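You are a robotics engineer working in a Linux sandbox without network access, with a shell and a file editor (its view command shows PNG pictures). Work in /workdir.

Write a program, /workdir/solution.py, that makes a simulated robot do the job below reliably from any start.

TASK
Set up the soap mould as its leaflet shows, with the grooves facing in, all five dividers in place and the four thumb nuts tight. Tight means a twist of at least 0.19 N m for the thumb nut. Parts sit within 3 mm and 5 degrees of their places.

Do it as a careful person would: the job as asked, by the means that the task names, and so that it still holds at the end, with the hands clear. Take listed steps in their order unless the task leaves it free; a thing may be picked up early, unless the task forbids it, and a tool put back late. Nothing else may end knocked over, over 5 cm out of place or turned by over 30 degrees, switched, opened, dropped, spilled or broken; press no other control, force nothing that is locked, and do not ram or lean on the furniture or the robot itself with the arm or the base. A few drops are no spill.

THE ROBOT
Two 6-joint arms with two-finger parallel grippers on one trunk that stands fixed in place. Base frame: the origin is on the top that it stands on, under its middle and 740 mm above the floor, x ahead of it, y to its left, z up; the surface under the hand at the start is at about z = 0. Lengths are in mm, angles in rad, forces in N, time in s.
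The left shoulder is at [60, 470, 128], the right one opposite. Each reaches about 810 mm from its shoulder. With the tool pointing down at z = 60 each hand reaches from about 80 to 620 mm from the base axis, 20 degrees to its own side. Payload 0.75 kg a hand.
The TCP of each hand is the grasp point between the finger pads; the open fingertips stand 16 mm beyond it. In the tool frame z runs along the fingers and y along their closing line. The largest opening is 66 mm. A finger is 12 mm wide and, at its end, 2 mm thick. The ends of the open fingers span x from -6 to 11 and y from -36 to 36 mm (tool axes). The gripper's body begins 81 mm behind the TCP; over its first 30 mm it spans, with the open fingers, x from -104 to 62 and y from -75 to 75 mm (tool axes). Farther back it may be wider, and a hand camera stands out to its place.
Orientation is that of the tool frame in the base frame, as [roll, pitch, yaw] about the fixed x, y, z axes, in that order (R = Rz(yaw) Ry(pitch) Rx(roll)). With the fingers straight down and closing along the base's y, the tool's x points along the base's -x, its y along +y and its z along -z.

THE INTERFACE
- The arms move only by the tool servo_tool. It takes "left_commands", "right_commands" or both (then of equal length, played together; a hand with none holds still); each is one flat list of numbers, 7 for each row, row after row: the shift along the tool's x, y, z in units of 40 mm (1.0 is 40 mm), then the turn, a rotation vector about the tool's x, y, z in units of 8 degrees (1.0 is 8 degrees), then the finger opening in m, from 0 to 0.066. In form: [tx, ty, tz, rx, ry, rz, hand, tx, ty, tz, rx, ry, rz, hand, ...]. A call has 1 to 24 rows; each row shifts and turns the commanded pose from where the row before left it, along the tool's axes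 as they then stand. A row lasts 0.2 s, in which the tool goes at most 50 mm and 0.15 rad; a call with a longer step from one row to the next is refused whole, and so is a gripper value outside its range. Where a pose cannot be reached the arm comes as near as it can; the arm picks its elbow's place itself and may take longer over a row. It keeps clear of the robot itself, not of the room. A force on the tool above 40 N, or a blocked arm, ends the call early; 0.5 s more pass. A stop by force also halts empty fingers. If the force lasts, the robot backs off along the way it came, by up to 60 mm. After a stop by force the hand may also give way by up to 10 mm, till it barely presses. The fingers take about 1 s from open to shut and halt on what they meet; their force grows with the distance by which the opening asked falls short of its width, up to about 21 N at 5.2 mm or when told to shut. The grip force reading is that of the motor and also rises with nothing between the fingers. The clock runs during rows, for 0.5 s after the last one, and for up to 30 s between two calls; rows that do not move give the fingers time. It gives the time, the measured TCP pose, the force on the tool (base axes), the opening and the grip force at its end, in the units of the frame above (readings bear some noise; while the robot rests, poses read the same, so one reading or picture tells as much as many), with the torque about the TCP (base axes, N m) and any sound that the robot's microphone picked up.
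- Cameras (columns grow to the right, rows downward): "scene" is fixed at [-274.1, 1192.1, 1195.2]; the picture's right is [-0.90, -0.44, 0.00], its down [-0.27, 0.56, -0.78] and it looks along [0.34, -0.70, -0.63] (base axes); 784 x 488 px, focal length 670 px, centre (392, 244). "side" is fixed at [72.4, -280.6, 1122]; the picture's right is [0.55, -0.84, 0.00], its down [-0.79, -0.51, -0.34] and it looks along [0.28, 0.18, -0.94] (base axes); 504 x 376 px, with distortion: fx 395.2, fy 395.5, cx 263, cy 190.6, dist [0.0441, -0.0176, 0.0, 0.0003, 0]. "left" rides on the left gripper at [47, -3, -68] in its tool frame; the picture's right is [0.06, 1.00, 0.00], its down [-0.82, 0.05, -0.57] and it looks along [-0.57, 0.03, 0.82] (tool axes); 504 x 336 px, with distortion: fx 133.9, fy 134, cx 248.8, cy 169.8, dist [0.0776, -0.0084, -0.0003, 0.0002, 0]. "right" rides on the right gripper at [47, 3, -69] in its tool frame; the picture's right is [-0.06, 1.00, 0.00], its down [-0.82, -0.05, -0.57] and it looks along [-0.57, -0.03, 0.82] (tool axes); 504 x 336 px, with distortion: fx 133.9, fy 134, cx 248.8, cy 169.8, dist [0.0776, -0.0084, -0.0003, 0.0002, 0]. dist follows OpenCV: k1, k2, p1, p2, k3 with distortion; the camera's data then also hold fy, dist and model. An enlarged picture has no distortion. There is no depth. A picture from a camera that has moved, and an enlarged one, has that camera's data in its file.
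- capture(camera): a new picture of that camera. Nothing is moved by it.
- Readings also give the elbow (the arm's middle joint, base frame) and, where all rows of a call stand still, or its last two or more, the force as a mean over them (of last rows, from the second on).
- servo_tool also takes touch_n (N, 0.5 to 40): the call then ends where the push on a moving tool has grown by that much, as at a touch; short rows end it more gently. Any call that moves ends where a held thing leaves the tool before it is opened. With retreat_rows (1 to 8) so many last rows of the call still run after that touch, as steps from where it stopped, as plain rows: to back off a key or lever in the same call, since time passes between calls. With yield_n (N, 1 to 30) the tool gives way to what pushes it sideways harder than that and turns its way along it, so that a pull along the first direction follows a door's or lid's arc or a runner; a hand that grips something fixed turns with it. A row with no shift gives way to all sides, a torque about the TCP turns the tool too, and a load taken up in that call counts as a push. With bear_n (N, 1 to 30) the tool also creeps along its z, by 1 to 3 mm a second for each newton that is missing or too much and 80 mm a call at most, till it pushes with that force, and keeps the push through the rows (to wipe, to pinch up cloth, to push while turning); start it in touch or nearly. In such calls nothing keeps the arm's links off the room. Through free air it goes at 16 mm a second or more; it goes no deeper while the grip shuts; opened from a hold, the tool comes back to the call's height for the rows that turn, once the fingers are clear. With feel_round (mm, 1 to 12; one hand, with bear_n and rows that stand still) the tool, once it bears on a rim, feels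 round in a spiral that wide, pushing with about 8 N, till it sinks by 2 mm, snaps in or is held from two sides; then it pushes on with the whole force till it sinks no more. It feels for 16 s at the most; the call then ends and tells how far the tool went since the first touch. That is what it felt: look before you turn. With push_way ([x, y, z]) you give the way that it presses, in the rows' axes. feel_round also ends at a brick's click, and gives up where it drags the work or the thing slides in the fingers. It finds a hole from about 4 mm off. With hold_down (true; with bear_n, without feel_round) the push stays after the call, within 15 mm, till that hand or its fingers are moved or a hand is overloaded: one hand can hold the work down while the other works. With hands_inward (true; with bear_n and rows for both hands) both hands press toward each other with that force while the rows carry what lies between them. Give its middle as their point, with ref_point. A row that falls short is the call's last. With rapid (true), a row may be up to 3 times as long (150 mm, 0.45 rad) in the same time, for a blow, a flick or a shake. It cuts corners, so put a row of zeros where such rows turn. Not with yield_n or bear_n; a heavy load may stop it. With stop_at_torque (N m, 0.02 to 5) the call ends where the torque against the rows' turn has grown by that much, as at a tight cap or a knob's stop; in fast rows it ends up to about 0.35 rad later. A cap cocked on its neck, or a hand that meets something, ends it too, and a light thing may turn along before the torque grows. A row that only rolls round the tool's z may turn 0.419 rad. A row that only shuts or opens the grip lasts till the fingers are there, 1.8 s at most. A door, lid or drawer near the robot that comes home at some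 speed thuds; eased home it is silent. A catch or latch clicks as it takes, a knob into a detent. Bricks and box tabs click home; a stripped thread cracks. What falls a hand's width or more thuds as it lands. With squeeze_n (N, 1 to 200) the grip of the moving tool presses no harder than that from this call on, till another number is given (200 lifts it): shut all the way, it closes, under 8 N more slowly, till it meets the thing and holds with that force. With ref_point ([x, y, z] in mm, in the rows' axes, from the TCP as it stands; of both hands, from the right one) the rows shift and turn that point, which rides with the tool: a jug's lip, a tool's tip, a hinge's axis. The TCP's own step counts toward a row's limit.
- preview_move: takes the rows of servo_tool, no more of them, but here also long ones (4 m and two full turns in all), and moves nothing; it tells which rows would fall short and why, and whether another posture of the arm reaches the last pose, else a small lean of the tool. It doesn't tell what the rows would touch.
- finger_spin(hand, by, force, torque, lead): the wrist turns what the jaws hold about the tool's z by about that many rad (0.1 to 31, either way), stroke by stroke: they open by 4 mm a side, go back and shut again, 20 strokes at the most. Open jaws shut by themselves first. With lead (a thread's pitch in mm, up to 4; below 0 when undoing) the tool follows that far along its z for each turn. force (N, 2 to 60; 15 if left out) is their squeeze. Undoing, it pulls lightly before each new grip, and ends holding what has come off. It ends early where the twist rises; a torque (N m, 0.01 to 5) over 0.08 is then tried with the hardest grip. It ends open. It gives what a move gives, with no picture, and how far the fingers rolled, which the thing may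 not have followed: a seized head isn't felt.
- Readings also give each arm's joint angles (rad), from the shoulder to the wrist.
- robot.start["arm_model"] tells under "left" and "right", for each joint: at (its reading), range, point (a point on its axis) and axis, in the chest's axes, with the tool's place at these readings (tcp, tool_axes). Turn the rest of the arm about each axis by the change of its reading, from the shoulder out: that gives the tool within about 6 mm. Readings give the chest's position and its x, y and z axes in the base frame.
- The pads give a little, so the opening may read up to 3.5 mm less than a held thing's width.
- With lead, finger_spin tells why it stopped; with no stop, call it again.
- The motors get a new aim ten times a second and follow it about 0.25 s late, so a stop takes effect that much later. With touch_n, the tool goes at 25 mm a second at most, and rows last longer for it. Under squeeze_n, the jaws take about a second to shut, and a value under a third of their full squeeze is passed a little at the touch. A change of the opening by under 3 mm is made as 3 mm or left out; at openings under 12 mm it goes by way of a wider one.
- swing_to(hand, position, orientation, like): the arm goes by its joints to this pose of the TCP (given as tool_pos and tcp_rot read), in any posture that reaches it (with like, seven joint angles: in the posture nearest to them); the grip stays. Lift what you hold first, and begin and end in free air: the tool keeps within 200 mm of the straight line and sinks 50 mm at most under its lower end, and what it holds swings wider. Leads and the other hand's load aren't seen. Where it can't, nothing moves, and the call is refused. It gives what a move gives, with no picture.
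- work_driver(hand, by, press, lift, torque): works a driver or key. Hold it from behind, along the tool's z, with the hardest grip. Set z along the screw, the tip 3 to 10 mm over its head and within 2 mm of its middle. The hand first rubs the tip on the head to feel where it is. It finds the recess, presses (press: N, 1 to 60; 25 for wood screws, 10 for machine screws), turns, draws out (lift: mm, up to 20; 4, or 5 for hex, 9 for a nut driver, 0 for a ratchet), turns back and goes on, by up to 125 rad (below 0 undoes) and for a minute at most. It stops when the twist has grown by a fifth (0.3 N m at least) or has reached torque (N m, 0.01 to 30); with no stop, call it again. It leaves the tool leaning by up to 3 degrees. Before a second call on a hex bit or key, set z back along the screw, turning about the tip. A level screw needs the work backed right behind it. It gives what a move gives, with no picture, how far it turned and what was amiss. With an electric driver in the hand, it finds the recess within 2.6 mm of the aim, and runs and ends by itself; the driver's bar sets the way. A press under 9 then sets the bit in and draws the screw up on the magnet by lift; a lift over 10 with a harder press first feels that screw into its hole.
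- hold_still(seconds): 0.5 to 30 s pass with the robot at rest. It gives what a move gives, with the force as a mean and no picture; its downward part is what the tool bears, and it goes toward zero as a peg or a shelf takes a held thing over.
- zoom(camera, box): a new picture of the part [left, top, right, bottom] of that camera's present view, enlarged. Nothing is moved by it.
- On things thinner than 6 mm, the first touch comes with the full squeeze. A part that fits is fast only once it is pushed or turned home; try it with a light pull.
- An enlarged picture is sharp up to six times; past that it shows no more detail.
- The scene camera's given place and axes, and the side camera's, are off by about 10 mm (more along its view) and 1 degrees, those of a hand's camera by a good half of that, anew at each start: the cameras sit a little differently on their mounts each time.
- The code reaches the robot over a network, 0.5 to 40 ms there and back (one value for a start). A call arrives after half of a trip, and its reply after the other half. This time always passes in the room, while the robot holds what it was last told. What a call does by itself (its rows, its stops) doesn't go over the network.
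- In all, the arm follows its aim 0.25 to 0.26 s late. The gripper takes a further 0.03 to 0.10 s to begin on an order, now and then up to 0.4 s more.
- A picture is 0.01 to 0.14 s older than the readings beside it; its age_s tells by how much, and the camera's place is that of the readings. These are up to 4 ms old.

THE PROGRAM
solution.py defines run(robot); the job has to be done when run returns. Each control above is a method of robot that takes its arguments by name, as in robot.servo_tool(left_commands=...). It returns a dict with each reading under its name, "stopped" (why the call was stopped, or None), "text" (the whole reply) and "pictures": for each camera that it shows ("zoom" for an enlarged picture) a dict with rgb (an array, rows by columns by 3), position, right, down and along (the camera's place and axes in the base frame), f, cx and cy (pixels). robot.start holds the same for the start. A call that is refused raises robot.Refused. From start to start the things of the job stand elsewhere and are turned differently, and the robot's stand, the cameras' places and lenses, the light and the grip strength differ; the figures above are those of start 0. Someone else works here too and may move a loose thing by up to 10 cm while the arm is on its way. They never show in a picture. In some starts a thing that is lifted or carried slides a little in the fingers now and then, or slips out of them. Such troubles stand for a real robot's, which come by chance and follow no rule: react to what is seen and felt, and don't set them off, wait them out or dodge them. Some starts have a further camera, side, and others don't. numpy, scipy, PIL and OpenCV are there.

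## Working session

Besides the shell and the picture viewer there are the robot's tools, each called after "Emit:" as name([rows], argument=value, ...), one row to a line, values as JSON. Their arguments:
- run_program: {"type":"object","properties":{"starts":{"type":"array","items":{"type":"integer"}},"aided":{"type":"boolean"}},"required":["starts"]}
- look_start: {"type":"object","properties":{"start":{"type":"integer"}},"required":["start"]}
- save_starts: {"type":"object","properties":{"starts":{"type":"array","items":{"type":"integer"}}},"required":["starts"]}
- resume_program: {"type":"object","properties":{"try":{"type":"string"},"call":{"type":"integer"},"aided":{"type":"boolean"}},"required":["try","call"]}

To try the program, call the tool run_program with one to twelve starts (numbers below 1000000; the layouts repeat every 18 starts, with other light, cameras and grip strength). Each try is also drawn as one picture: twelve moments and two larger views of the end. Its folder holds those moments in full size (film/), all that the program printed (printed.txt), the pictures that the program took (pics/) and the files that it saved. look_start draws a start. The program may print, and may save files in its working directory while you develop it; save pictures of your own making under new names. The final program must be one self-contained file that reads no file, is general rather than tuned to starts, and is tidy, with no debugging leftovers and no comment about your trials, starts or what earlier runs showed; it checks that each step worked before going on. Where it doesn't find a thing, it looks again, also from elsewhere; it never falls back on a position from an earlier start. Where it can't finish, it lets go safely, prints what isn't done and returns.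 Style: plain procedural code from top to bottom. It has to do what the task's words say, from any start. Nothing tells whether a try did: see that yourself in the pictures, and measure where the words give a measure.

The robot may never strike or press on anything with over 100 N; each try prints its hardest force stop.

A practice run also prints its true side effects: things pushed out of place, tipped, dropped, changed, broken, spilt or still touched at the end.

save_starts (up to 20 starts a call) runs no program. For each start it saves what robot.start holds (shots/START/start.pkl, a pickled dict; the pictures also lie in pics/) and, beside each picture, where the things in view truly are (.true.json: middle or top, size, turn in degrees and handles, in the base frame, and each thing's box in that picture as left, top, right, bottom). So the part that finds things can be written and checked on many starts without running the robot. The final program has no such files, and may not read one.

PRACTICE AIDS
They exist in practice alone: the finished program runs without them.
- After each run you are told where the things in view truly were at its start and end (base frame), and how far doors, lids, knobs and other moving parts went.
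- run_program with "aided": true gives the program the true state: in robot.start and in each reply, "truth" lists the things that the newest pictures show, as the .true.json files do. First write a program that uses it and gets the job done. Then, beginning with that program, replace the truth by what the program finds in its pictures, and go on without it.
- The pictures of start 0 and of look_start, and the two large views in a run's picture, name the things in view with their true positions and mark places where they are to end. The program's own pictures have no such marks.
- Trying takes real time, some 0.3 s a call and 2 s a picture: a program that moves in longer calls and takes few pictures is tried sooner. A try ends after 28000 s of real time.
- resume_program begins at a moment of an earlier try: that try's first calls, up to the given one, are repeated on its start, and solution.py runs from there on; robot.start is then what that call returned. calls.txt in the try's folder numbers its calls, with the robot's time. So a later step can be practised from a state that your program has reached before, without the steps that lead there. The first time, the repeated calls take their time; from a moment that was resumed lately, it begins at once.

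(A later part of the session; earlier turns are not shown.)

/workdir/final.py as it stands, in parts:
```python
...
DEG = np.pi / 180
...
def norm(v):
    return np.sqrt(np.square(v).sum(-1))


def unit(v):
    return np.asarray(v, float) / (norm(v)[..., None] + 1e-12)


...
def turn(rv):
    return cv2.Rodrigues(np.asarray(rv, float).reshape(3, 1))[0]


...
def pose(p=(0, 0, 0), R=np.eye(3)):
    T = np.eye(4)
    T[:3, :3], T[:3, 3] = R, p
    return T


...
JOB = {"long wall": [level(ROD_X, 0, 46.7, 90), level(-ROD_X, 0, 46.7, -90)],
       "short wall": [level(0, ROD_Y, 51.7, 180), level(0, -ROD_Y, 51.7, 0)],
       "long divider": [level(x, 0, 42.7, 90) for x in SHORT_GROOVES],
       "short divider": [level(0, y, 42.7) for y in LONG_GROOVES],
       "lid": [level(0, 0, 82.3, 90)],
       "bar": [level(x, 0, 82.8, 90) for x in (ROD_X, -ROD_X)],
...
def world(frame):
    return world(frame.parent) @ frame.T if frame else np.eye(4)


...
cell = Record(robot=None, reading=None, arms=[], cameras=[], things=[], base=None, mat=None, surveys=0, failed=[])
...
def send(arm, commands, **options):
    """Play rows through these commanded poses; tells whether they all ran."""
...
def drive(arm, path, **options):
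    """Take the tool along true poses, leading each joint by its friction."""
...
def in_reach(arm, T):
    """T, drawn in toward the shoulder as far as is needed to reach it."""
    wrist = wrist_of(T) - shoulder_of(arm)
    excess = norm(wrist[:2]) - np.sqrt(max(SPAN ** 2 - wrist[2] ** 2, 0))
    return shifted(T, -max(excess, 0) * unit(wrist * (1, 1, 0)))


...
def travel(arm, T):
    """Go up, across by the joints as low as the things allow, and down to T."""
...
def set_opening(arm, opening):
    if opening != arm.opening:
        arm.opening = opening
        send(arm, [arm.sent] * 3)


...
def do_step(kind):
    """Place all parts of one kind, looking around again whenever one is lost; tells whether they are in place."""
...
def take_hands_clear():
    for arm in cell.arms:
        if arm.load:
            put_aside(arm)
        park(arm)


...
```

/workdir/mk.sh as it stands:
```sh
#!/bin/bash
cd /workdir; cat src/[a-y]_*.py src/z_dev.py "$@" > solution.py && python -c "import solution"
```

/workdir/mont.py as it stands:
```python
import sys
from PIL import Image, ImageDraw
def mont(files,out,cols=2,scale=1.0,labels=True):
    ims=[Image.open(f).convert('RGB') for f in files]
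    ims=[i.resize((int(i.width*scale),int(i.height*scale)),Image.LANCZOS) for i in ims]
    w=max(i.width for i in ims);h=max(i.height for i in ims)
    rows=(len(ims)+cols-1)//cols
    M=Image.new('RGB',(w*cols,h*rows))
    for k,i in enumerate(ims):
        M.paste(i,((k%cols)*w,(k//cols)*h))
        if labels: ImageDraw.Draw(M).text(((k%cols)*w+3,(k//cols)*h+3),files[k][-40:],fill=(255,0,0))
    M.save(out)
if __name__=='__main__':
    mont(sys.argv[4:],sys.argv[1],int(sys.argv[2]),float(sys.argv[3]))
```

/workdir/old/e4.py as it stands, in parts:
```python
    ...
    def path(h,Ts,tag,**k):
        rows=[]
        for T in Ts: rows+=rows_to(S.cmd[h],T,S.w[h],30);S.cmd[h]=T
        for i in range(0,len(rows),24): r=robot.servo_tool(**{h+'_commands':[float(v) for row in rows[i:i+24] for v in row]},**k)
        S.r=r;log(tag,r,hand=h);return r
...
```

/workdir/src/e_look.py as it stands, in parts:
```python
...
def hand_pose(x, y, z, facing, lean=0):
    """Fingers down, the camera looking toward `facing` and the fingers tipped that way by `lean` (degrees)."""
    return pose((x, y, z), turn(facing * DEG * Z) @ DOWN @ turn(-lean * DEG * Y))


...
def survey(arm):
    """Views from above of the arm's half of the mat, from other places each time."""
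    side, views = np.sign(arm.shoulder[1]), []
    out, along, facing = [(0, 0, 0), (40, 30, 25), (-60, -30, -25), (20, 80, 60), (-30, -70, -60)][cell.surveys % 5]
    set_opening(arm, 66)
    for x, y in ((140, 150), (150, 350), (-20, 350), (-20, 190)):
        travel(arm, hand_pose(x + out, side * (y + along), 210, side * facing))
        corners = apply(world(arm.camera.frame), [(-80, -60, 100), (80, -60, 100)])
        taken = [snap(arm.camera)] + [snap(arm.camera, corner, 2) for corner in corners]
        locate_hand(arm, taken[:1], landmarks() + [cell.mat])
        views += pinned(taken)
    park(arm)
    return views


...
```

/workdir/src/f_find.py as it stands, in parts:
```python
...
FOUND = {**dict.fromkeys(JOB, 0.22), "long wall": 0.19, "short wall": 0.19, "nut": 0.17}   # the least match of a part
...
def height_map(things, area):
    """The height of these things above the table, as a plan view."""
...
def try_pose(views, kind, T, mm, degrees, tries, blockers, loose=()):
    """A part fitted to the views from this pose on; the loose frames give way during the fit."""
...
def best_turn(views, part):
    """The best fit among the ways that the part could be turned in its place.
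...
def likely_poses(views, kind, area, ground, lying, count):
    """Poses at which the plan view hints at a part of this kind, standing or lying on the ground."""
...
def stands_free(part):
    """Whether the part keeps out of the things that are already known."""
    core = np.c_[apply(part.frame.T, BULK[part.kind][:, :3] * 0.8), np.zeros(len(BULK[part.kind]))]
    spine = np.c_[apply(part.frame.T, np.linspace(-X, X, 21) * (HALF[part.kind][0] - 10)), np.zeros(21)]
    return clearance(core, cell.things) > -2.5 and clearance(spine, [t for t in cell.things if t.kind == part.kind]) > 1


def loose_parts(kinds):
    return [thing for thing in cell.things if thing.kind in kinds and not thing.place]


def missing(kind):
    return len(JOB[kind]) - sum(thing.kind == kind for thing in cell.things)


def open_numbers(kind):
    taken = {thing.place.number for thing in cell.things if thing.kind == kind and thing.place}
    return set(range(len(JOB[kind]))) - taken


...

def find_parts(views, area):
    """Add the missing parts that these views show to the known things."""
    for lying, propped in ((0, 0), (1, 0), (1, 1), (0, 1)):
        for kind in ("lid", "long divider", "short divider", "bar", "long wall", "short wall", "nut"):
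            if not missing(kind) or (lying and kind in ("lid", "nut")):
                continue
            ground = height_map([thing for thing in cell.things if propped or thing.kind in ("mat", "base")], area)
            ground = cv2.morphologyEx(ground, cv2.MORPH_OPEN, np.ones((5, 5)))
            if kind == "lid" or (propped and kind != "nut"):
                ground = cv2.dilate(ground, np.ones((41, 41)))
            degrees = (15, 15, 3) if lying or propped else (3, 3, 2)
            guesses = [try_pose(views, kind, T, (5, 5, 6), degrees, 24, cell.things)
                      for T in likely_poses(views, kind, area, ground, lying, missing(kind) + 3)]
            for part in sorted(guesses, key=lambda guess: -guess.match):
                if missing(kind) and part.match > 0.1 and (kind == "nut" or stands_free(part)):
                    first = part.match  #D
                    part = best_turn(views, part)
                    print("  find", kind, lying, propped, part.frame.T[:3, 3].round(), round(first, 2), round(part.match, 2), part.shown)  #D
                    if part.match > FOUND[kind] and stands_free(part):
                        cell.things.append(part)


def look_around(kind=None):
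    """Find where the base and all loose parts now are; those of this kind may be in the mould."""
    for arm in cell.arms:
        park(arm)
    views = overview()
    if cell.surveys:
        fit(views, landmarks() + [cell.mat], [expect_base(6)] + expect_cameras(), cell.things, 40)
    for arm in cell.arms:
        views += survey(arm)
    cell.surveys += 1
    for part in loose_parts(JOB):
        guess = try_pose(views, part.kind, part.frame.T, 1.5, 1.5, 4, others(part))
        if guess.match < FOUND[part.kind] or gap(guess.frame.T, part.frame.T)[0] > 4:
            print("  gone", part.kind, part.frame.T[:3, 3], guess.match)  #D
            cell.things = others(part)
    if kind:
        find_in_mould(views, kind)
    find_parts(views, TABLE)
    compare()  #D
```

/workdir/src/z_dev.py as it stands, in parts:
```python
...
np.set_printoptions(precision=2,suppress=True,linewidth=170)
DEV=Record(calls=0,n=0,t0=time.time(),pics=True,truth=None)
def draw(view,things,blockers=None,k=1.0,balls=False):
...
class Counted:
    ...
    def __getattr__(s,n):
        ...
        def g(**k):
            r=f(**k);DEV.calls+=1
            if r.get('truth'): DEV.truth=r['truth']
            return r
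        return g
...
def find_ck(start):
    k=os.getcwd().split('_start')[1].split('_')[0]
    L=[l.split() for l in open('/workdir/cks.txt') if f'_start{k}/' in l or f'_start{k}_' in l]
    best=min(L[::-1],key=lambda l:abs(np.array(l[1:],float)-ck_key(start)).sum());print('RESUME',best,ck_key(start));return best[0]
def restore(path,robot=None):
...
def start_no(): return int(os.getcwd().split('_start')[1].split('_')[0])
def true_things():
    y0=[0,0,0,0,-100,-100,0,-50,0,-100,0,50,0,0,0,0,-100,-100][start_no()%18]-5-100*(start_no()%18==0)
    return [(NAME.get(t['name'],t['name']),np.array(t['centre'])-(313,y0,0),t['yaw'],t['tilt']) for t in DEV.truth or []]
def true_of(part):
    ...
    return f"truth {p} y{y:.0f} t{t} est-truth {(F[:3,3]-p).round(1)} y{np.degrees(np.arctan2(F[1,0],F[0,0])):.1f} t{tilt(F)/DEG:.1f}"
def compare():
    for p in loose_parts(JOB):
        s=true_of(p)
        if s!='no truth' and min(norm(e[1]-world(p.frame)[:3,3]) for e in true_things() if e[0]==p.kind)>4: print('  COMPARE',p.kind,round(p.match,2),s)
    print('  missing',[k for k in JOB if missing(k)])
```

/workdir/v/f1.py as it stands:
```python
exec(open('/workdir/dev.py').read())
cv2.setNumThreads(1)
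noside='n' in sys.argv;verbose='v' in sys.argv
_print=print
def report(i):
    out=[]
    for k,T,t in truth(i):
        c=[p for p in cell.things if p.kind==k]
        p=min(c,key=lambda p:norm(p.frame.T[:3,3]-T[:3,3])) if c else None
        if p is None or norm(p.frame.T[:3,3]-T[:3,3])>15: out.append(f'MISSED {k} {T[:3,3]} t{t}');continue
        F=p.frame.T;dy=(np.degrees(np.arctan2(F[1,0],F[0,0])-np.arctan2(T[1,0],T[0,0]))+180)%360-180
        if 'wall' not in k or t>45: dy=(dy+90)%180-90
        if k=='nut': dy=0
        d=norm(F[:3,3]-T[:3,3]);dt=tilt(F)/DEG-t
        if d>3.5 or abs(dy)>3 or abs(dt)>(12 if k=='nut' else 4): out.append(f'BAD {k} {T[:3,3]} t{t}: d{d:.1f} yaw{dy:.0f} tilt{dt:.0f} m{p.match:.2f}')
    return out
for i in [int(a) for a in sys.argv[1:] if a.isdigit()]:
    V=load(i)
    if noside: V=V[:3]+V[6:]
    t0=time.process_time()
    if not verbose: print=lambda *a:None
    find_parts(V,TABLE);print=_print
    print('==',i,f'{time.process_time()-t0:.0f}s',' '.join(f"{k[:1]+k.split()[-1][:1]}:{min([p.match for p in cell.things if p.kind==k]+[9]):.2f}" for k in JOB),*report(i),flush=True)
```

```bash
cd /workdir && grep -v -E "^      (move|travel|grooves|turns)|hand (base|mat)|nut turns" runs/033_start1014/log.txt | cut -c1-230 | awk '/^base /{next} /find .*|COMPARE|missing/{if(!p){print; next}} /PLAN lid/{p=1} p' | head -130
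```

```text
  find lid 0 0 [348. 320.  21.] 0.13 0.11 408
  find long divider 0 0 [ 205. -300.   26.] 0.43 0.43 752
  find long divider 0 0 [ 147. -300.   26.] 0.37 0.37 826
  find short divider 0 0 [  -3. -343.   26.] 0.47 0.47 672
  find short divider 0 0 [  -3. -395.   26.] 0.43 0.42 558
  find short divider 0 0 [  -3. -291.   26.] 0.4 0.4 576
  find bar 0 0 [112. 295.  17.] 0.54 0.54 578
  find bar 0 0 [162. 295.  17.] 0.45 0.45 644
  find long wall 0 0 [205.  -0.  29.] 0.42 0.42 880
  find long wall 0 0 [147.  -0.  29.] 0.32 0.41 784
  find short wall 0 0 [ -10. -229.   35.] 0.47 0.47 829
  find short wall 0 0 [ -10. -178.   35.] 0.46 0.54 850
  find nut 0 0 [219. 393.  19.] 0.46 0.46 155
  find nut 0 0 [233. 287.  18.] 0.44 0.43 137
  find nut 0 0 [233. 181.  17.] 0.38 0.39 139
  find nut 0 0 [240. 452.  14.] 0.22 0.31 81
  find lid 0 1 [ 328. -335.   32.] 0.11 0.14 474
  COMPARE nut 0.31 truth [239. 449.  12.] y38 t49 est-truth [1.3 3.3 2.2] y91.2 t122.4
  missing ['lid']
  find lid 0 0 [ 332. -318.   28.] 0.11 0.19 397
  find lid 0 1 [339. 368.  28.] 0.1 0.1 603
  COMPARE nut 0.31 truth [239. 450.  11.] y37 t48 est-truth [1.3 2.3 3.2] y91.2 t122.4
  missing ['lid']
  find lid 0 0 [-95. 289.  31.] 0.47 0.47 852
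  COMPARE nut 0.31 truth [239. 450.  11.] y37 t48 est-truth [1.3 2.3 3.2] y91.2 t122.4
  missing []
PLAN lid [-95.45 288.7   31.43] 0.1 l[x0 l0]>goal(-1,-1,82 y90 t0)
[120 c719] inspect lid:0.47/598 mat:0.42/241 base:0.47/7 left d[-0.2  1.4  0.3  0.3 -0.2 -0. ] part d[ 0.4  0.2  0.2 -0.4 -0.  -0. ]
[121 c722] inspect lid:0.40/284 mat:0.43/24 left d[-0.   0.1  0.   0.   0.   0. ] part d[-0.1 -0.4 -0.   0.3  0.1  0.1]
   at grip [ 0.3 -0.6 -0.9 -0.1  0.1 -0.2] truth [-95. 289.  32.] y59 t0 est-truth [-0.1 -0.1 -0.4] y59.2 t0.4
   closed 29.3 20.9
CHECKPOINT lid call 727 t 876.5 real 1630 cpu 102
[122 c731] inspect lid:0.40/512 mat:0.38/194 base:0.49/29 left d[-0.4  1.1  0.5  0.1 -0.1  0.1] part d[-0.4  0.   0.2  0.   0.1 -0.1]
CARRY lid 0.1 l[x0 l0]>goal(-0,-0,82 y90 t0)
   STOPPED stopped in row 18 (left hand): the held thing left the tool; the commanded pose is now the measured one [-3.1, 5.6, -2.1] [  2.02  21.35 178.1 ]
CHECKPOINT lid call 733 t 883.1 real 1642 cpu 103
A lid slipped out of the fingers.
   LOST lid
A lid is not where it should be; looking for it again.
  in mould lid 0 [np.float64(0.15), np.float64(0.19)] [ 2.5  0.7 12.3]
  find lid 0 0 [ 336. -321.   19.] 0.23 0.23 1099
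  COMPARE nut 0.31 truth [239. 450.  11.] y37 t48 est-truth [1.3 2.3 3.2] y91.2 t122.4
  COMPARE lid 0.23 truth [ -5.  48. 106.] y84 t11 est-truth [ 340.6 -369.1  -87. ] y90.3 t4.2
  missing []
CHECKPOINT lid call 774 t 930.9 real 1695 cpu 108
PLAN lid [ 335.57 -321.06   19.03] 1.3 r[x0 l24]>goal(-1,-1,82 y90 t0)
[131 c780] inspect lid:0.11/628 mat:0.58/117 base:0.04/21 right d[-0.3  0.4 -0.5  0.  -0.  -0.1] part d[-4.9 -1.7 -0.9 -0.7 -0.6  0.4]
[132 c780] inspectP lid:0.18/623 mat:0.59/117 base:0.04/21 right d[ 0.6  0.1  0.4  0.1  0.  -0.2] part d[-8.9  0.   8.2 -7.2  2.5 -2.8]
   LOST lid
A lid is not where it should be; looking for it again.
  in mould lid 0 [np.float64(0.09), np.float64(0.11)] [ 1.  -2.  12.5]
  find lid 0 0 [ 332. -321.   29.] 0.19 0.17 681
  find lid 0 0 [333. 332.  27.] 0.15 0.13 690
  find lid 0 0 [  37. -519.   30.] 0.11 0.17 420
  find lid 0 0 [  15. -520.   30.] 0.11 0.17 419
  find lid 0 1 [ 334. -348.   20.] 0.15 0.1 685
  COMPARE nut 0.31 truth [239. 450.  11.] y37 t48 est-truth [1.3 2.3 3.2] y91.2 t122.4
  missing ['lid']
CHECKPOINT lid call 820 t 990.6 real 1767 cpu 120
  in mould lid 0 [np.float64(0.1), np.float64(0.1)] [-0.7 -0.7 -2.1]
  find lid 0 0 [ 334. -320.   26.] 0.19 0.19 455
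  find lid 0 0 [334. 332.  27.] 0.11 0.15 419
  COMPARE nut 0.31 truth [239. 450.  11.] y37 t48 est-truth [1.3 2.3 3.2] y91.2 t122.4
  missing ['lid']
CHECKPOINT lid call 858 t 1032.2 real 1823 cpu 128
  in mould lid 0 [np.float64(0.16), np.float64(0.19)] [ 2.1  0.7 11.4]
  find lid 0 0 [ 331. -319.   30.] 0.12 0.19 397
  COMPARE nut 0.31 truth [239. 450.  11.] y37 t48 est-truth [1.3 2.3 3.2] y91.2 t122.4
  missing ['lid']
CHECKPOINT lid call 896 t 1072.8 real 1871 cpu 136
  in mould lid 0 [np.float64(0.11), np.float64(0.1)] [-0.4 -1.  -0.2]
  find lid 0 0 [334. 331.  25.] 0.11 0.14 334
  find lid 0 0 [ 326. -429.   30.] 0.11 0.12 399
  COMPARE nut 0.31 truth [239. 450.  11.] y37 t48 est-truth [1.3 2.3 3.2] y91.2 t122.4
  missing ['lid']
CHECKPOINT lid call 934 t 1115.5 real 1928 cpu 145
  in mould lid 0 [np.float64(0.15), np.float64(0.18)] [ 2.   0.7 11.4]
  find lid 0 0 [ 335. -326.   28.] 0.23 0.24 1093
  COMPARE nut 0.31 truth [239. 450.  11.] y37 t48 est-truth [1.3 2.3 3.2] y91.2 t122.4
  COMPARE lid 0.24 truth [ -5.  48. 106.] y84 t11 est-truth [ 339.6 -373.8  -78.3] y89.6 t2.3
  missing []
CHECKPOINT lid call 972 t 1154.8 real 1978 cpu 151
PLAN lid [ 334.63 -325.79   27.75] 0.6 r[x0 l16]>goal(-1,-1,82 y90 t0)
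[173 c978] inspect lid:0.19/630 mat:0.56/144 base:0.12/21 right d[ 1.   0.7  0.2 -0.   0.1 -0.1] part d[-3.8 -3.3 -1.5 -2.4  0.8 -1.2]
[174 c978] inspectP lid:0.18/650 mat:0.56/134 base:0.12/21 right d[-0.2 -0.1  1.1  0.1  0.  -0.1] part d[-11.1   2.3   4.8  -1.6   1.8  -2.2]
   LOST lid
A lid is not where it should be; looking for it again.
  gone nut [240.3  452.33  14.2 ] 0.15471148092456796
  in mould lid 0 [np.float64(0.1), np.float64(0.12)] [ 0.6 -2.  12.3]
  find lid 0 0 [ 330. -318.   35.] 0.23 0.21 691
  find lid 0 0 [  37. -519.   30.] 0.11 0.18 418
  find lid 0 0 [  16. -522.   28.] 0.11 0.17 418
  find nut 0 0 [234. 181.  18.] 0.19 0.32 127
  find nut 0 0 [239. 450.  12.] 0.16 0.25 159
  find lid 0 1 [ 334. -351.   20.] 0.15 0.1 711
  missing ['lid']
CHECKPOINT lid call 1018 t 1218.9 real 2059 cpu 166
Not done: 1 x lid not in place; 2 x bar not in place; 4 x nut not in place
Twists of the nuts, N m:
END call 1018 t 1218.9 real 2059 cpu 166
```

```bash
cd /workdir && ls runs/033_start1014/pics | awk -F_ '$1>=733 && $1<=774' | grep png | tr '\n' ' '; P=runs/033_start1014/pics; F=$(ls $P/*.png | awk -F'/' '{split($4,a,"_"); if (a[1]>=734 && a[1]<=774) print}'); python mont.py v/a.png 5 0.62 $(echo $F | cut -d' ' -f1-20)
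```

```text
733_zoom.png 735_zoom.png 736_zoom.png 737_zoom.png 739_zoom.png 740_zoom.png 741_zoom.png 745_zoom.png 746_zoom.png 747_zoom.png 749_zoom.png 750_zoom.png 751_zoom.png 753_zoom.png 754_zoom.png 755_zoom.png 757_zoom.png 758_zoom.png 759_zoom.png 764_zoom.png 765_zoom.png 766_zoom.png 767_zoom.png 769_zoom.png 770_zoom.png 
```

View /workdir/v/a.png

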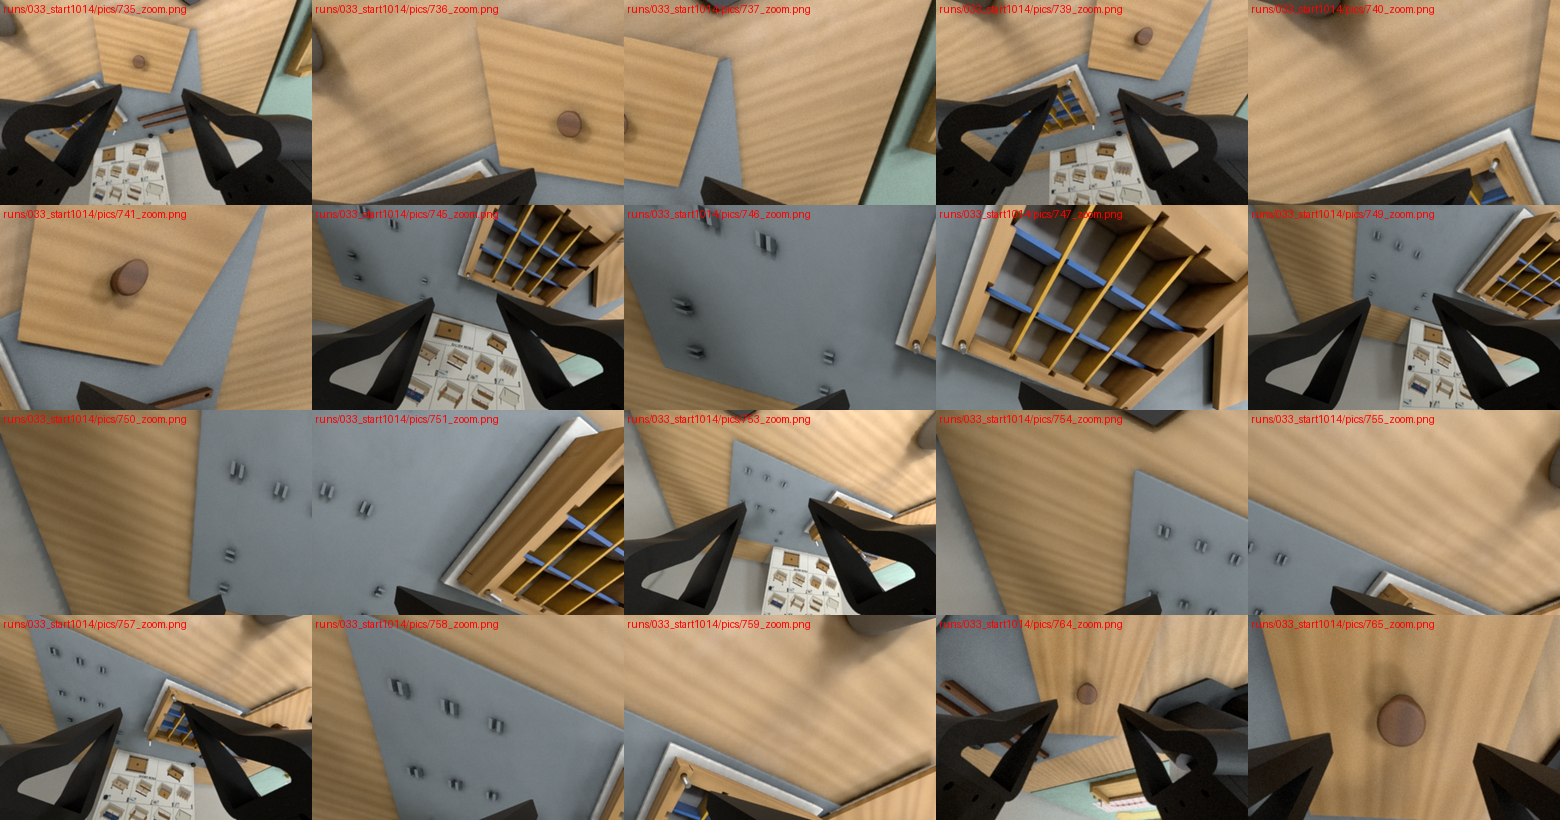

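```bash
cd /workdir && for f in runs/0[23]*_start*/log.txt; do awk -v f=$f '/^(CARRY|PLAN)/{k=$0} /closed/{g=$3} /held thing left/{n=split($0,a,"["); print f, substr(k,1,60), "grip", g, "[" a[n]}' $f; done | sed 's/runs\///; s/\/log.txt//' | cut -c1-170; grep -l "slipped" runs/03[01]*/printed.txt; ls runs/0[23]*_start*/log.txt | wc -l; grep -h -i "slip" runs/030_start55/calls.txt runs/030_start59/calls.txt | head -3; head -5 runs/033_start1014/calls.txt | cut -c1-200
```

```text
020_start4 PLAN [177. 244.  18.] 0.0 l[x-3 l0]>goal(-75,114,96 y0 t0) grip 33.2 []
020_start4 PLAN [177. 244.  18.] 0.0 l[x-3 l0]>goal(-75,114,96 y0 t0) grip 33.2 [stopped in row 3 (left hand): the held thing left the tool; the commanded pose is now the
021_start21 PLAN lid [-25.72 372.93  31.93] 0.1 l[x0 l8]>goal(-1,-11,82  grip 32.3 [-25.72 378.08 104.04]
021_start21 CARRY lid 0.1 l[x0 l8]>goal(-1,-15,82 y91 t0) grip 32.4 [-17.36 219.49 166.75]
023_start31 CARRY nut 0.0 r[x-0 l1]>goal(-78,-113,97 y120 t0) grip 21.1 [ -76.51 -127.76  114.18]
023_start34 CARRY lid 1.2 l[x0 l24]>goal(-0,-0,82 y-90 t0) grip 30.4 [-83.47 344.78 160.98]
028_start47 CARRY nut 0.0 r[x1 l0]>goal(70,-108,97 y-30 t0) grip 19.3 [ -83.15 -112.76  122.84]
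028_start53 PLAN long divider [ 147.36 -300.77   26.05] 0.2 r[x-14 l0]>g grip 20.2 [ 146.12 -311.96   82.76]
028_start53 CARRY lid 1.2 l[x0 l24]>goal(-1,-1,82 y-90 t0) grip 20.3 [-107.09  323.89  145.92]
028_start53 CARRY nut 0.0 l[x-0 l1]>goal(-75,112,97 y150 t0) grip 19.9 [-85.09 118.82 116.34]
033_start1014 CARRY lid 0.1 l[x0 l0]>goal(-0,-0,82 y90 t0) grip 20.9 [  2.02  21.35 178.1 ]
033_start56780 PLAN long wall [147.53  -0.28  29.78] 1.0 l[x-14 l24]>goal(- grip 25.7 [147.32  18.2   82.79]
runs/030_start55/printed.txt
runs/030_start59/printed.txt
runs/031_start68/printed.txt
63
1 0.1 s zoom
2 0.1 s zoom
3 2.4 s zoom
4 2.4 s zoom
5 6.4 s servo_tool
```

```bash
cd /workdir && P=runs/033_start1014/pics; F=$(ls $P/*.png | awk -F'/' '{split($4,a,"_"); if (a[1]>=778 && a[1]<=830) print}'); python mont.py v/a.png 5 0.62 $(echo $F | cut -d' ' -f1-20)
```

```text
(no output)
```

View /workdir/v/a.png

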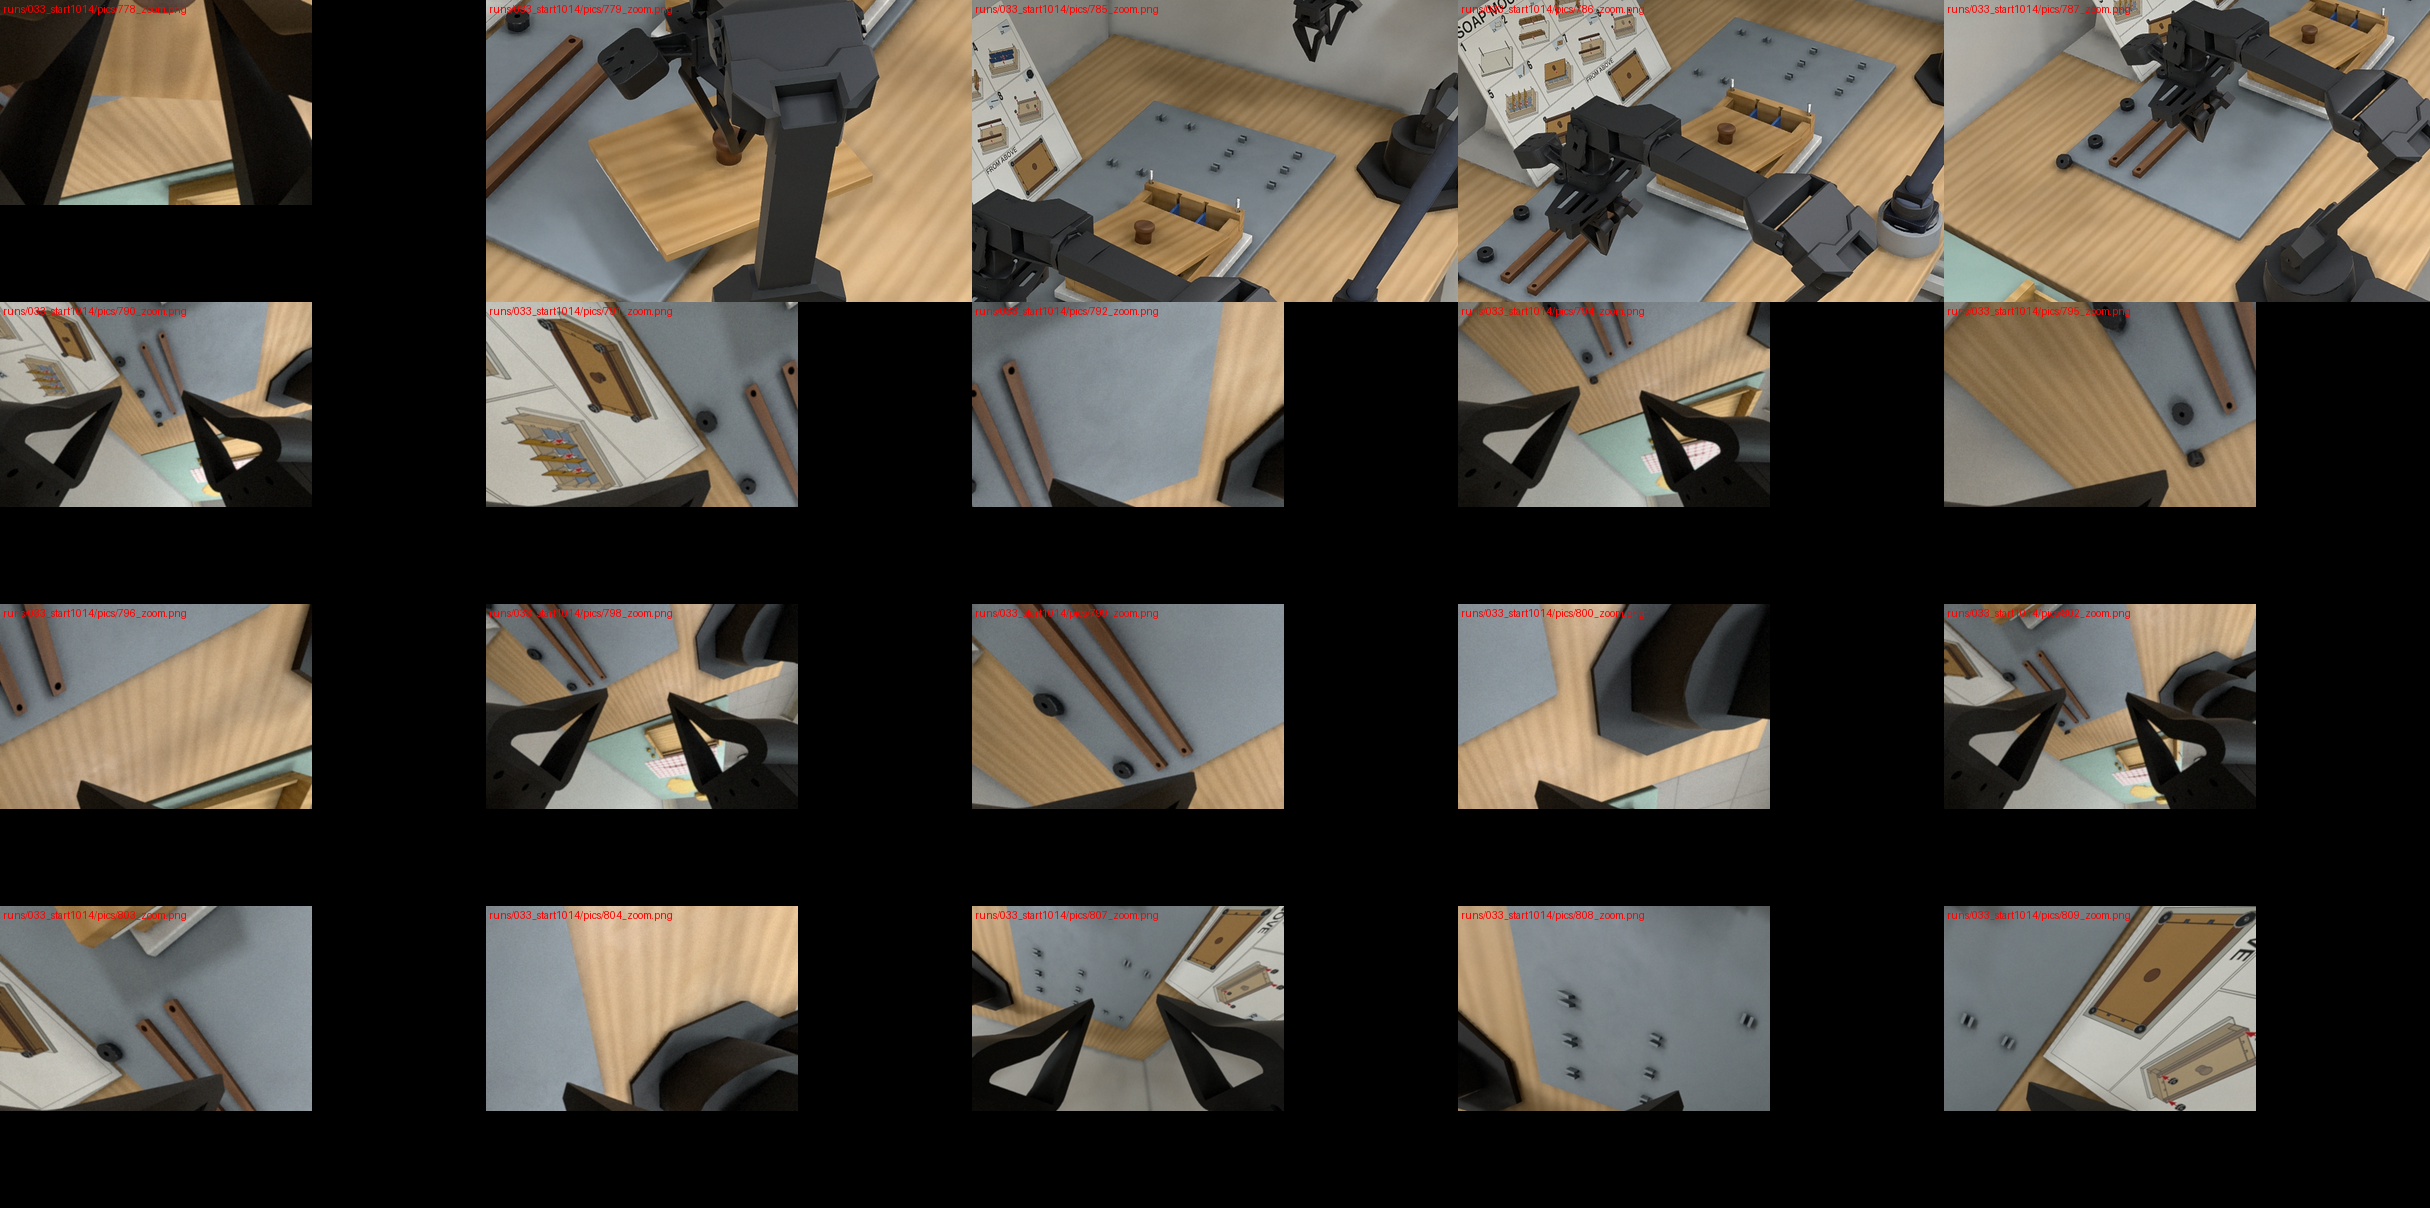

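```bash
cd /workdir && df -h . | tail -1; du -sh runs; free -g | head -2; python - <<'E'
p='src/e_look.py';s=open(p).read()
s=s.replace('''    for x, y in ((140, 150), (150, 350), (-20, 350), (-20, 190)):
        travel(arm, hand_pose(x + out, side * (y + along), 210, side * facing))
''','''    for x, y, z in ((-20, 40, 260), (140, 150, 210), (150, 350, 210), (-20, 350, 210), (-20, 190, 210)):
        travel(arm, hand_pose(x + out, side * (y + along), z, side * facing))
''')
s=s.replace('''Views from above of the arm's half of the mat, from other places each time.''','''Views from above of the mould and the arm's half of the mat, from other places each time.''')
open(p,'w').write(s)
p='src/f_find.py';s=open(p).read()
a=s.index('def find_parts(');b=s.index('def look_around(')
s=s[:a]+'''def guess_parts(views, kind, area, lying, propped):
    """Parts of this kind, roughly fitted wherever the plan view hints at one."""
    if not missing(kind) or (lying and kind in ("lid", "nut")):
        return []
    ground = height_map([thing for thing in cell.things if propped or thing.kind in ("mat", "base")], area)
    ground = cv2.morphologyEx(ground, cv2.MORPH_OPEN, np.ones((5, 5)))
    if kind == "lid" or (propped and kind != "nut"):
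        ground = cv2.dilate(ground, np.ones((41, 41)))
    degrees = (15, 15, 3) if lying or propped else (3, 3, 2)
    guesses = [try_pose(views, kind, T, (5, 5, 6), degrees, 24, cell.things)
               for T in likely_poses(views, kind, area, ground, lying, missing(kind) + 3)]
    return [guess for guess in guesses if guess.match > 0.1]


def find_parts(views, area):
    """Add the missing parts that these views show to the known things; long and short walls compete."""
    for lying, propped in ((0, 0), (1, 0), (1, 1), (0, 1)):
        for kinds in (["lid"], ["long divider"], ["short divider"], ["bar"], ["long wall", "short wall"], ["nut"]):
            guesses = [guess for kind in kinds for guess in guess_parts(views, kind, area, lying, propped)]
            if len(kinds) > 1:
                guesses = [best_turn(views, guess) for guess in guesses]
                print("  walls", [(g.kind[0], *g.frame.T[:3, 3].round().tolist(), round(float(g.match), 2)) for g in guesses])  #D
            for part in sorted(guesses, key=lambda guess: -guess.match):
                if missing(part.kind) and (part.kind == "nut" or stands_free(part)):
                    first = part.match  #D
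                    part = best_turn(views, part)
                    print("  find", part.kind, lying, propped, part.frame.T[:3, 3].round(), round(first, 2), round(part.match, 2), part.shown)  #D
                    if part.match > FOUND[part.kind] and stands_free(part):
                        cell.things.append(part)


'''+s[b:]
s=s.replace('''    cell.surveys += 1
''','''    cell.surveys += 1
    dump(views, kind)  #D
''').replace("    compare()  #D","    compare(views, kind)  #D")
open(p,'w').write(s)

p='src/z_dev.py';s=open(p).read()
s=s.replace("def compare():\n","def compare(views=None,kind=None):\n")
s=s.replace("            if r.get('truth'): DEV.truth=r['truth']\n","            if r.get('truth'): DEV.truth=r['truth'];DEV.all.update({(t['name'],tuple(t['centre'])):t for t in r['truth']})\n")
s=s.replace("truth=None)","truth=None,all={},oracle=False,misses=0)")
s=s.replace("def true_things():","def true_things(L=None):").replace("for t in DEV.truth or []]","for t in L or DEV.truth or []]")
s+='''    if DEV.oracle and kind:
        T=true_things(list(DEV.all.values()));bad=[p for p in loose_parts([kind]) if min([norm(e[1]-p.frame.T[:3,3]) for e in T if e[0]==kind]+[99])>9]
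        DEV.misses=DEV.misses+1 if bad or missing(kind) else 0
        print('  RESULT',kind,'bad' if bad else 'missing' if missing(kind) else 'ok',DEV.misses,[(e[1].tolist(),e[2],e[3]) for e in T if e[0]==kind])
        if DEV.misses>=2:
            DEV.misses=0;cell.things=[t for t in cell.things if not any(t is b for b in bad)]
            for e in T:
                if e[0]==kind and missing(kind) and all(norm(world(t.frame)[:3,3]-e[1])>9 for t in cell.things if t.kind==kind):
                    g=true_pose(views,e);cell.things.append(g);print('  ORACLE',kind,e[1:],round(g.match,2))
def true_pose(views,e):
    G=[]
    for phi in range(0,360,20) if e[3]>3 else [0]:
        R=turn(e[3]*DEG*np.array([np.cos(phi*DEG),np.sin(phi*DEG),0]));h=np.array([-np.sin(e[2]*DEG),np.cos(e[2]*DEG),0]);x=unit(np.cross(h,R[:,2]))
        x=x*np.sign(x@np.array([h[1],-h[0],0])+1e-9)
        G.append(try_pose(views,e[0],pose(e[1],np.c_[x,np.cross(R[:,2],x),R[:,2]]),1.5,5,8,cell.things))
    return max(G,key=lambda g:g.match)
def dump(views,kind):
    os.makedirs('s',exist_ok=True)
    V=[Record(**{**vars(v),'rgb':cv2.imencode('.jpg',np.clip(v.rgb*.85+.5,0,255).astype(np.uint8),[cv2.IMWRITE_JPEG_QUALITY,98,cv2.IMWRITE_JPEG_SAMPLING_FACTOR,cv2.IMWRITE_JPEG_SAMPLING_FACTOR_444])[1]}) for v in views]
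    pickle.dump(dict(cell={k:v for k,v in vars(cell).items() if k!='robot'},views=V,kind=kind,truth=true_things(list(DEV.all.values())),calls=DEV.calls,n=DEV.n),open(f's/{DEV.calls:04d}.pkl','wb'))
    print('  DUMP',DEV.calls)
def undump(path):
    d=restore(path)
    for v in d['views']: v.rgb=cv2.imdecode(v.rgb,1).astype(np.float32)/np.float32(.85)
    return d
_overview=overview
def overview():
    DEV.all={};return _overview()
'''
open(p,'w').write(s)
E
cat > main_drop.py <<'E'
_run,_follow,_take=run,follow,take
RNG=np.random.default_rng(start_no() if '_start' in os.getcwd() else 0)
DROPS={k:len(v) for k,v in JOB.items()};DROPS['lid']=3;DROPS['nut']=0
def take(arm,part,grip):
    part.spare=getattr(DEV,'dropped',False) and DROPS[part.kind]<=len(open_numbers(part.kind))-1
    return _take(arm,part,grip)
def follow(arm,path):
    part=arm.load
    if part and DROPS[part.kind]>=len(open_numbers(part.kind)) and DROPS[part.kind]>0 and sys._getframe(1).f_code.co_name=='travel' and sys._getframe(2).f_code.co_name=='line_up':
        DROPS[part.kind]-=1
        k=max(int(len(path)*RNG.uniform(.3,1)),1)
        drive(arm,[in_reach(arm,T) for T in path[:k]]);arm.opening=min(arm.width+8,66)
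        print('   DROP',part.kind,world(part.frame)[:3,3].round())
        drive(arm,[in_reach(arm,T) for T in (path[k:]+path[-1:]*3)[:3]]);send(arm,[arm.sent]*3);set_opening(arm,0)
        return False
    return _follow(arm,path)
def set_up_mould():
    for kind in JOB:
        if kind=='nut' or not do_step(kind): return
def run(robot):
    robot=Counted(robot);DEV.oracle=True
    if start_no()>=1000: robot.start={**robot.start,'pictures':{k:v for k,v in robot.start['pictures'].items() if k!='side'}}
    try:
        if robot.start['clock']>1:
            restore(find_ck(robot.start),robot);set_up_mould();take_hands_clear();report()
        else: _run(robot)
    finally:
        print('END call',DEV.calls,'t',cell.reading['clock'],'real',round(time.time()-DEV.t0),'cpu',round(time.process_time()))
E
sed -i '/^def take(arm,part,grip):$/,/^    return _take/d; s/_run,_follow,_take=run,follow,take/_run,_follow=run,follow/' main_drop.py
python v/f1.py n 0 3 4 8 9 12 15 17 2>&1 | cut -c1-200
```

```text
/dev/vda        252G   18G   64G  22% /
16G	runs
               total        used        free      shared  buff/cache   available
Mem:               3           0           3           0           0           3
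== 0 41s lw:0.42 sw:0.25 ld:0.36 sd:0.44 ll:0.40 bb:0.48 nn:0.39
== 3 41s lw:0.49 sw:0.39 ld:0.34 sd:0.52 ll:0.36 bb:0.50 nn:0.34
== 4 36s lw:0.45 sw:0.41 ld:0.33 sd:0.47 ll:0.51 bb:0.53 nn:0.38
== 8 31s lw:0.48 sw:0.47 ld:0.40 sd:0.36 ll:0.56 bb:0.54 nn:0.38
== 9 33s lw:0.46 sw:0.43 ld:0.35 sd:0.49 ll:0.51 bb:0.54 nn:0.39
== 12 34s lw:0.46 sw:0.45 ld:0.36 sd:0.44 ll:0.44 bb:0.52 nn:0.31
== 15 35s lw:0.51 sw:0.34 ld:0.39 sd:0.46 ll:0.50 bb:0.39 nn:0.39
== 17 38s lw:0.47 sw:0.35 ld:0.35 sd:0.49 ll:0.49 bb:0.53 nn:0.35
```

```bash
cd /workdir && cat main_drop.py && ls runs | tail -3 && grep -n "def guess_parts" -A32 src/f_find.py | head -50
```

```text
_run,_follow=run,follow
RNG=np.random.default_rng(start_no() if '_start' in os.getcwd() else 0)
DROPS={k:len(v) for k,v in JOB.items()};DROPS['lid']=3;DROPS['nut']=0
def follow(arm,path):
    part=arm.load
    if part and DROPS[part.kind]>=len(open_numbers(part.kind)) and DROPS[part.kind]>0 and sys._getframe(1).f_code.co_name=='travel' and sys._getframe(2).f_code.co_name=='line_up':
        DROPS[part.kind]-=1
        k=max(int(len(path)*RNG.uniform(.3,1)),1)
        drive(arm,[in_reach(arm,T) for T in path[:k]]);arm.opening=min(arm.width+8,66)
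        print('   DROP',part.kind,world(part.frame)[:3,3].round())
        drive(arm,[in_reach(arm,T) for T in (path[k:]+path[-1:]*3)[:3]]);send(arm,[arm.sent]*3);set_opening(arm,0)
        return False
    return _follow(arm,path)
def set_up_mould():
    for kind in JOB:
        if kind=='nut' or not do_step(kind): return
def run(robot):
    robot=Counted(robot);DEV.oracle=True
    if start_no()>=1000: robot.start={**robot.start,'pictures':{k:v for k,v in robot.start['pictures'].items() if k!='side'}}
    try:
        if robot.start['clock']>1:
            restore(find_ck(robot.start),robot);set_up_mould();take_hands_clear();report()
        else: _run(robot)
    finally:
        print('END call',DEV.calls,'t',cell.reading['clock'],'real',round(time.time()-DEV.t0),'cpu',round(time.process_time()))
033_start7777
033_start912345
033_start99991
268:def guess_parts(views, kind, area, lying, propped):
269-    """Parts of this kind, roughly fitted wherever the plan view hints at one."""
270-    if not missing(kind) or (lying and kind in ("lid", "nut")):
271-        return []
272-    ground = height_map([thing for thing in cell.things if propped or thing.kind in ("mat", "base")], area)
273-    ground = cv2.morphologyEx(ground, cv2.MORPH_OPEN, np.ones((5, 5)))
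274-    if kind == "lid" or (propped and kind != "nut"):
275-        ground = cv2.dilate(ground, np.ones((41, 41)))
276-    degrees = (15, 15, 3) if lying or propped else (3, 3, 2)
277-    guesses = [try_pose(views, kind, T, (5, 5, 6), degrees, 24, cell.things)
278-               for T in likely_poses(views, kind, area, ground, lying, missing(kind) + 3)]
279-    return [guess for guess in guesses if guess.match > 0.1]
280-
281-
282-def find_parts(views, area):
283-    """Add the missing parts that these views show to the known things; long and short walls compete."""
284-    for lying, propped in ((0, 0), (1, 0), (1, 1), (0, 1)):
285-        for kinds in (["lid"], ["long divider"], ["short divider"], ["bar"], ["long wall", "short wall"], ["nut"]):
286-            guesses = [guess for kind in kinds for guess in guess_parts(views, kind, area, lying, propped)]
287-            if len(kinds) > 1:
288-                guesses = [best_turn(views, guess) for guess in guesses]
289-                print("  walls", [(g.kind[0], *g.frame.T[:3, 3].round().tolist(), round(float(g.match), 2)) for g in guesses])  #D
290-            for part in sorted(guesses, key=lambda guess: -guess.match):
291-                if missing(part.kind) and (part.kind == "nut" or stands_free(part)):
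292-                    first = part.match  #D
293-                    part = best_turn(views, part)
294-                    print("  find", part.kind, lying, propped, part.frame.T[:3, 3].round(), round(first, 2), round(part.match, 2), part.shown)  #D
295-                    if part.match > FOUND[part.kind] and stands_free(part):
296-                        cell.things.append(part)
297-
298-
299-def look_around(kind=None):
300-    """Find where the base and all loose parts now are; those of this kind may be in the mould."""
```

```bash
cd /workdir && ./mk.sh main_drop.py && rm -rf runs/01[5-9]_*/pics runs/02[0-5]_*/pics runs/01[5-9]_*/film runs/02[0-5]_*/film; df -h . | tail -1
```

```text
/dev/vda        252G   18G   64G  22% /
```

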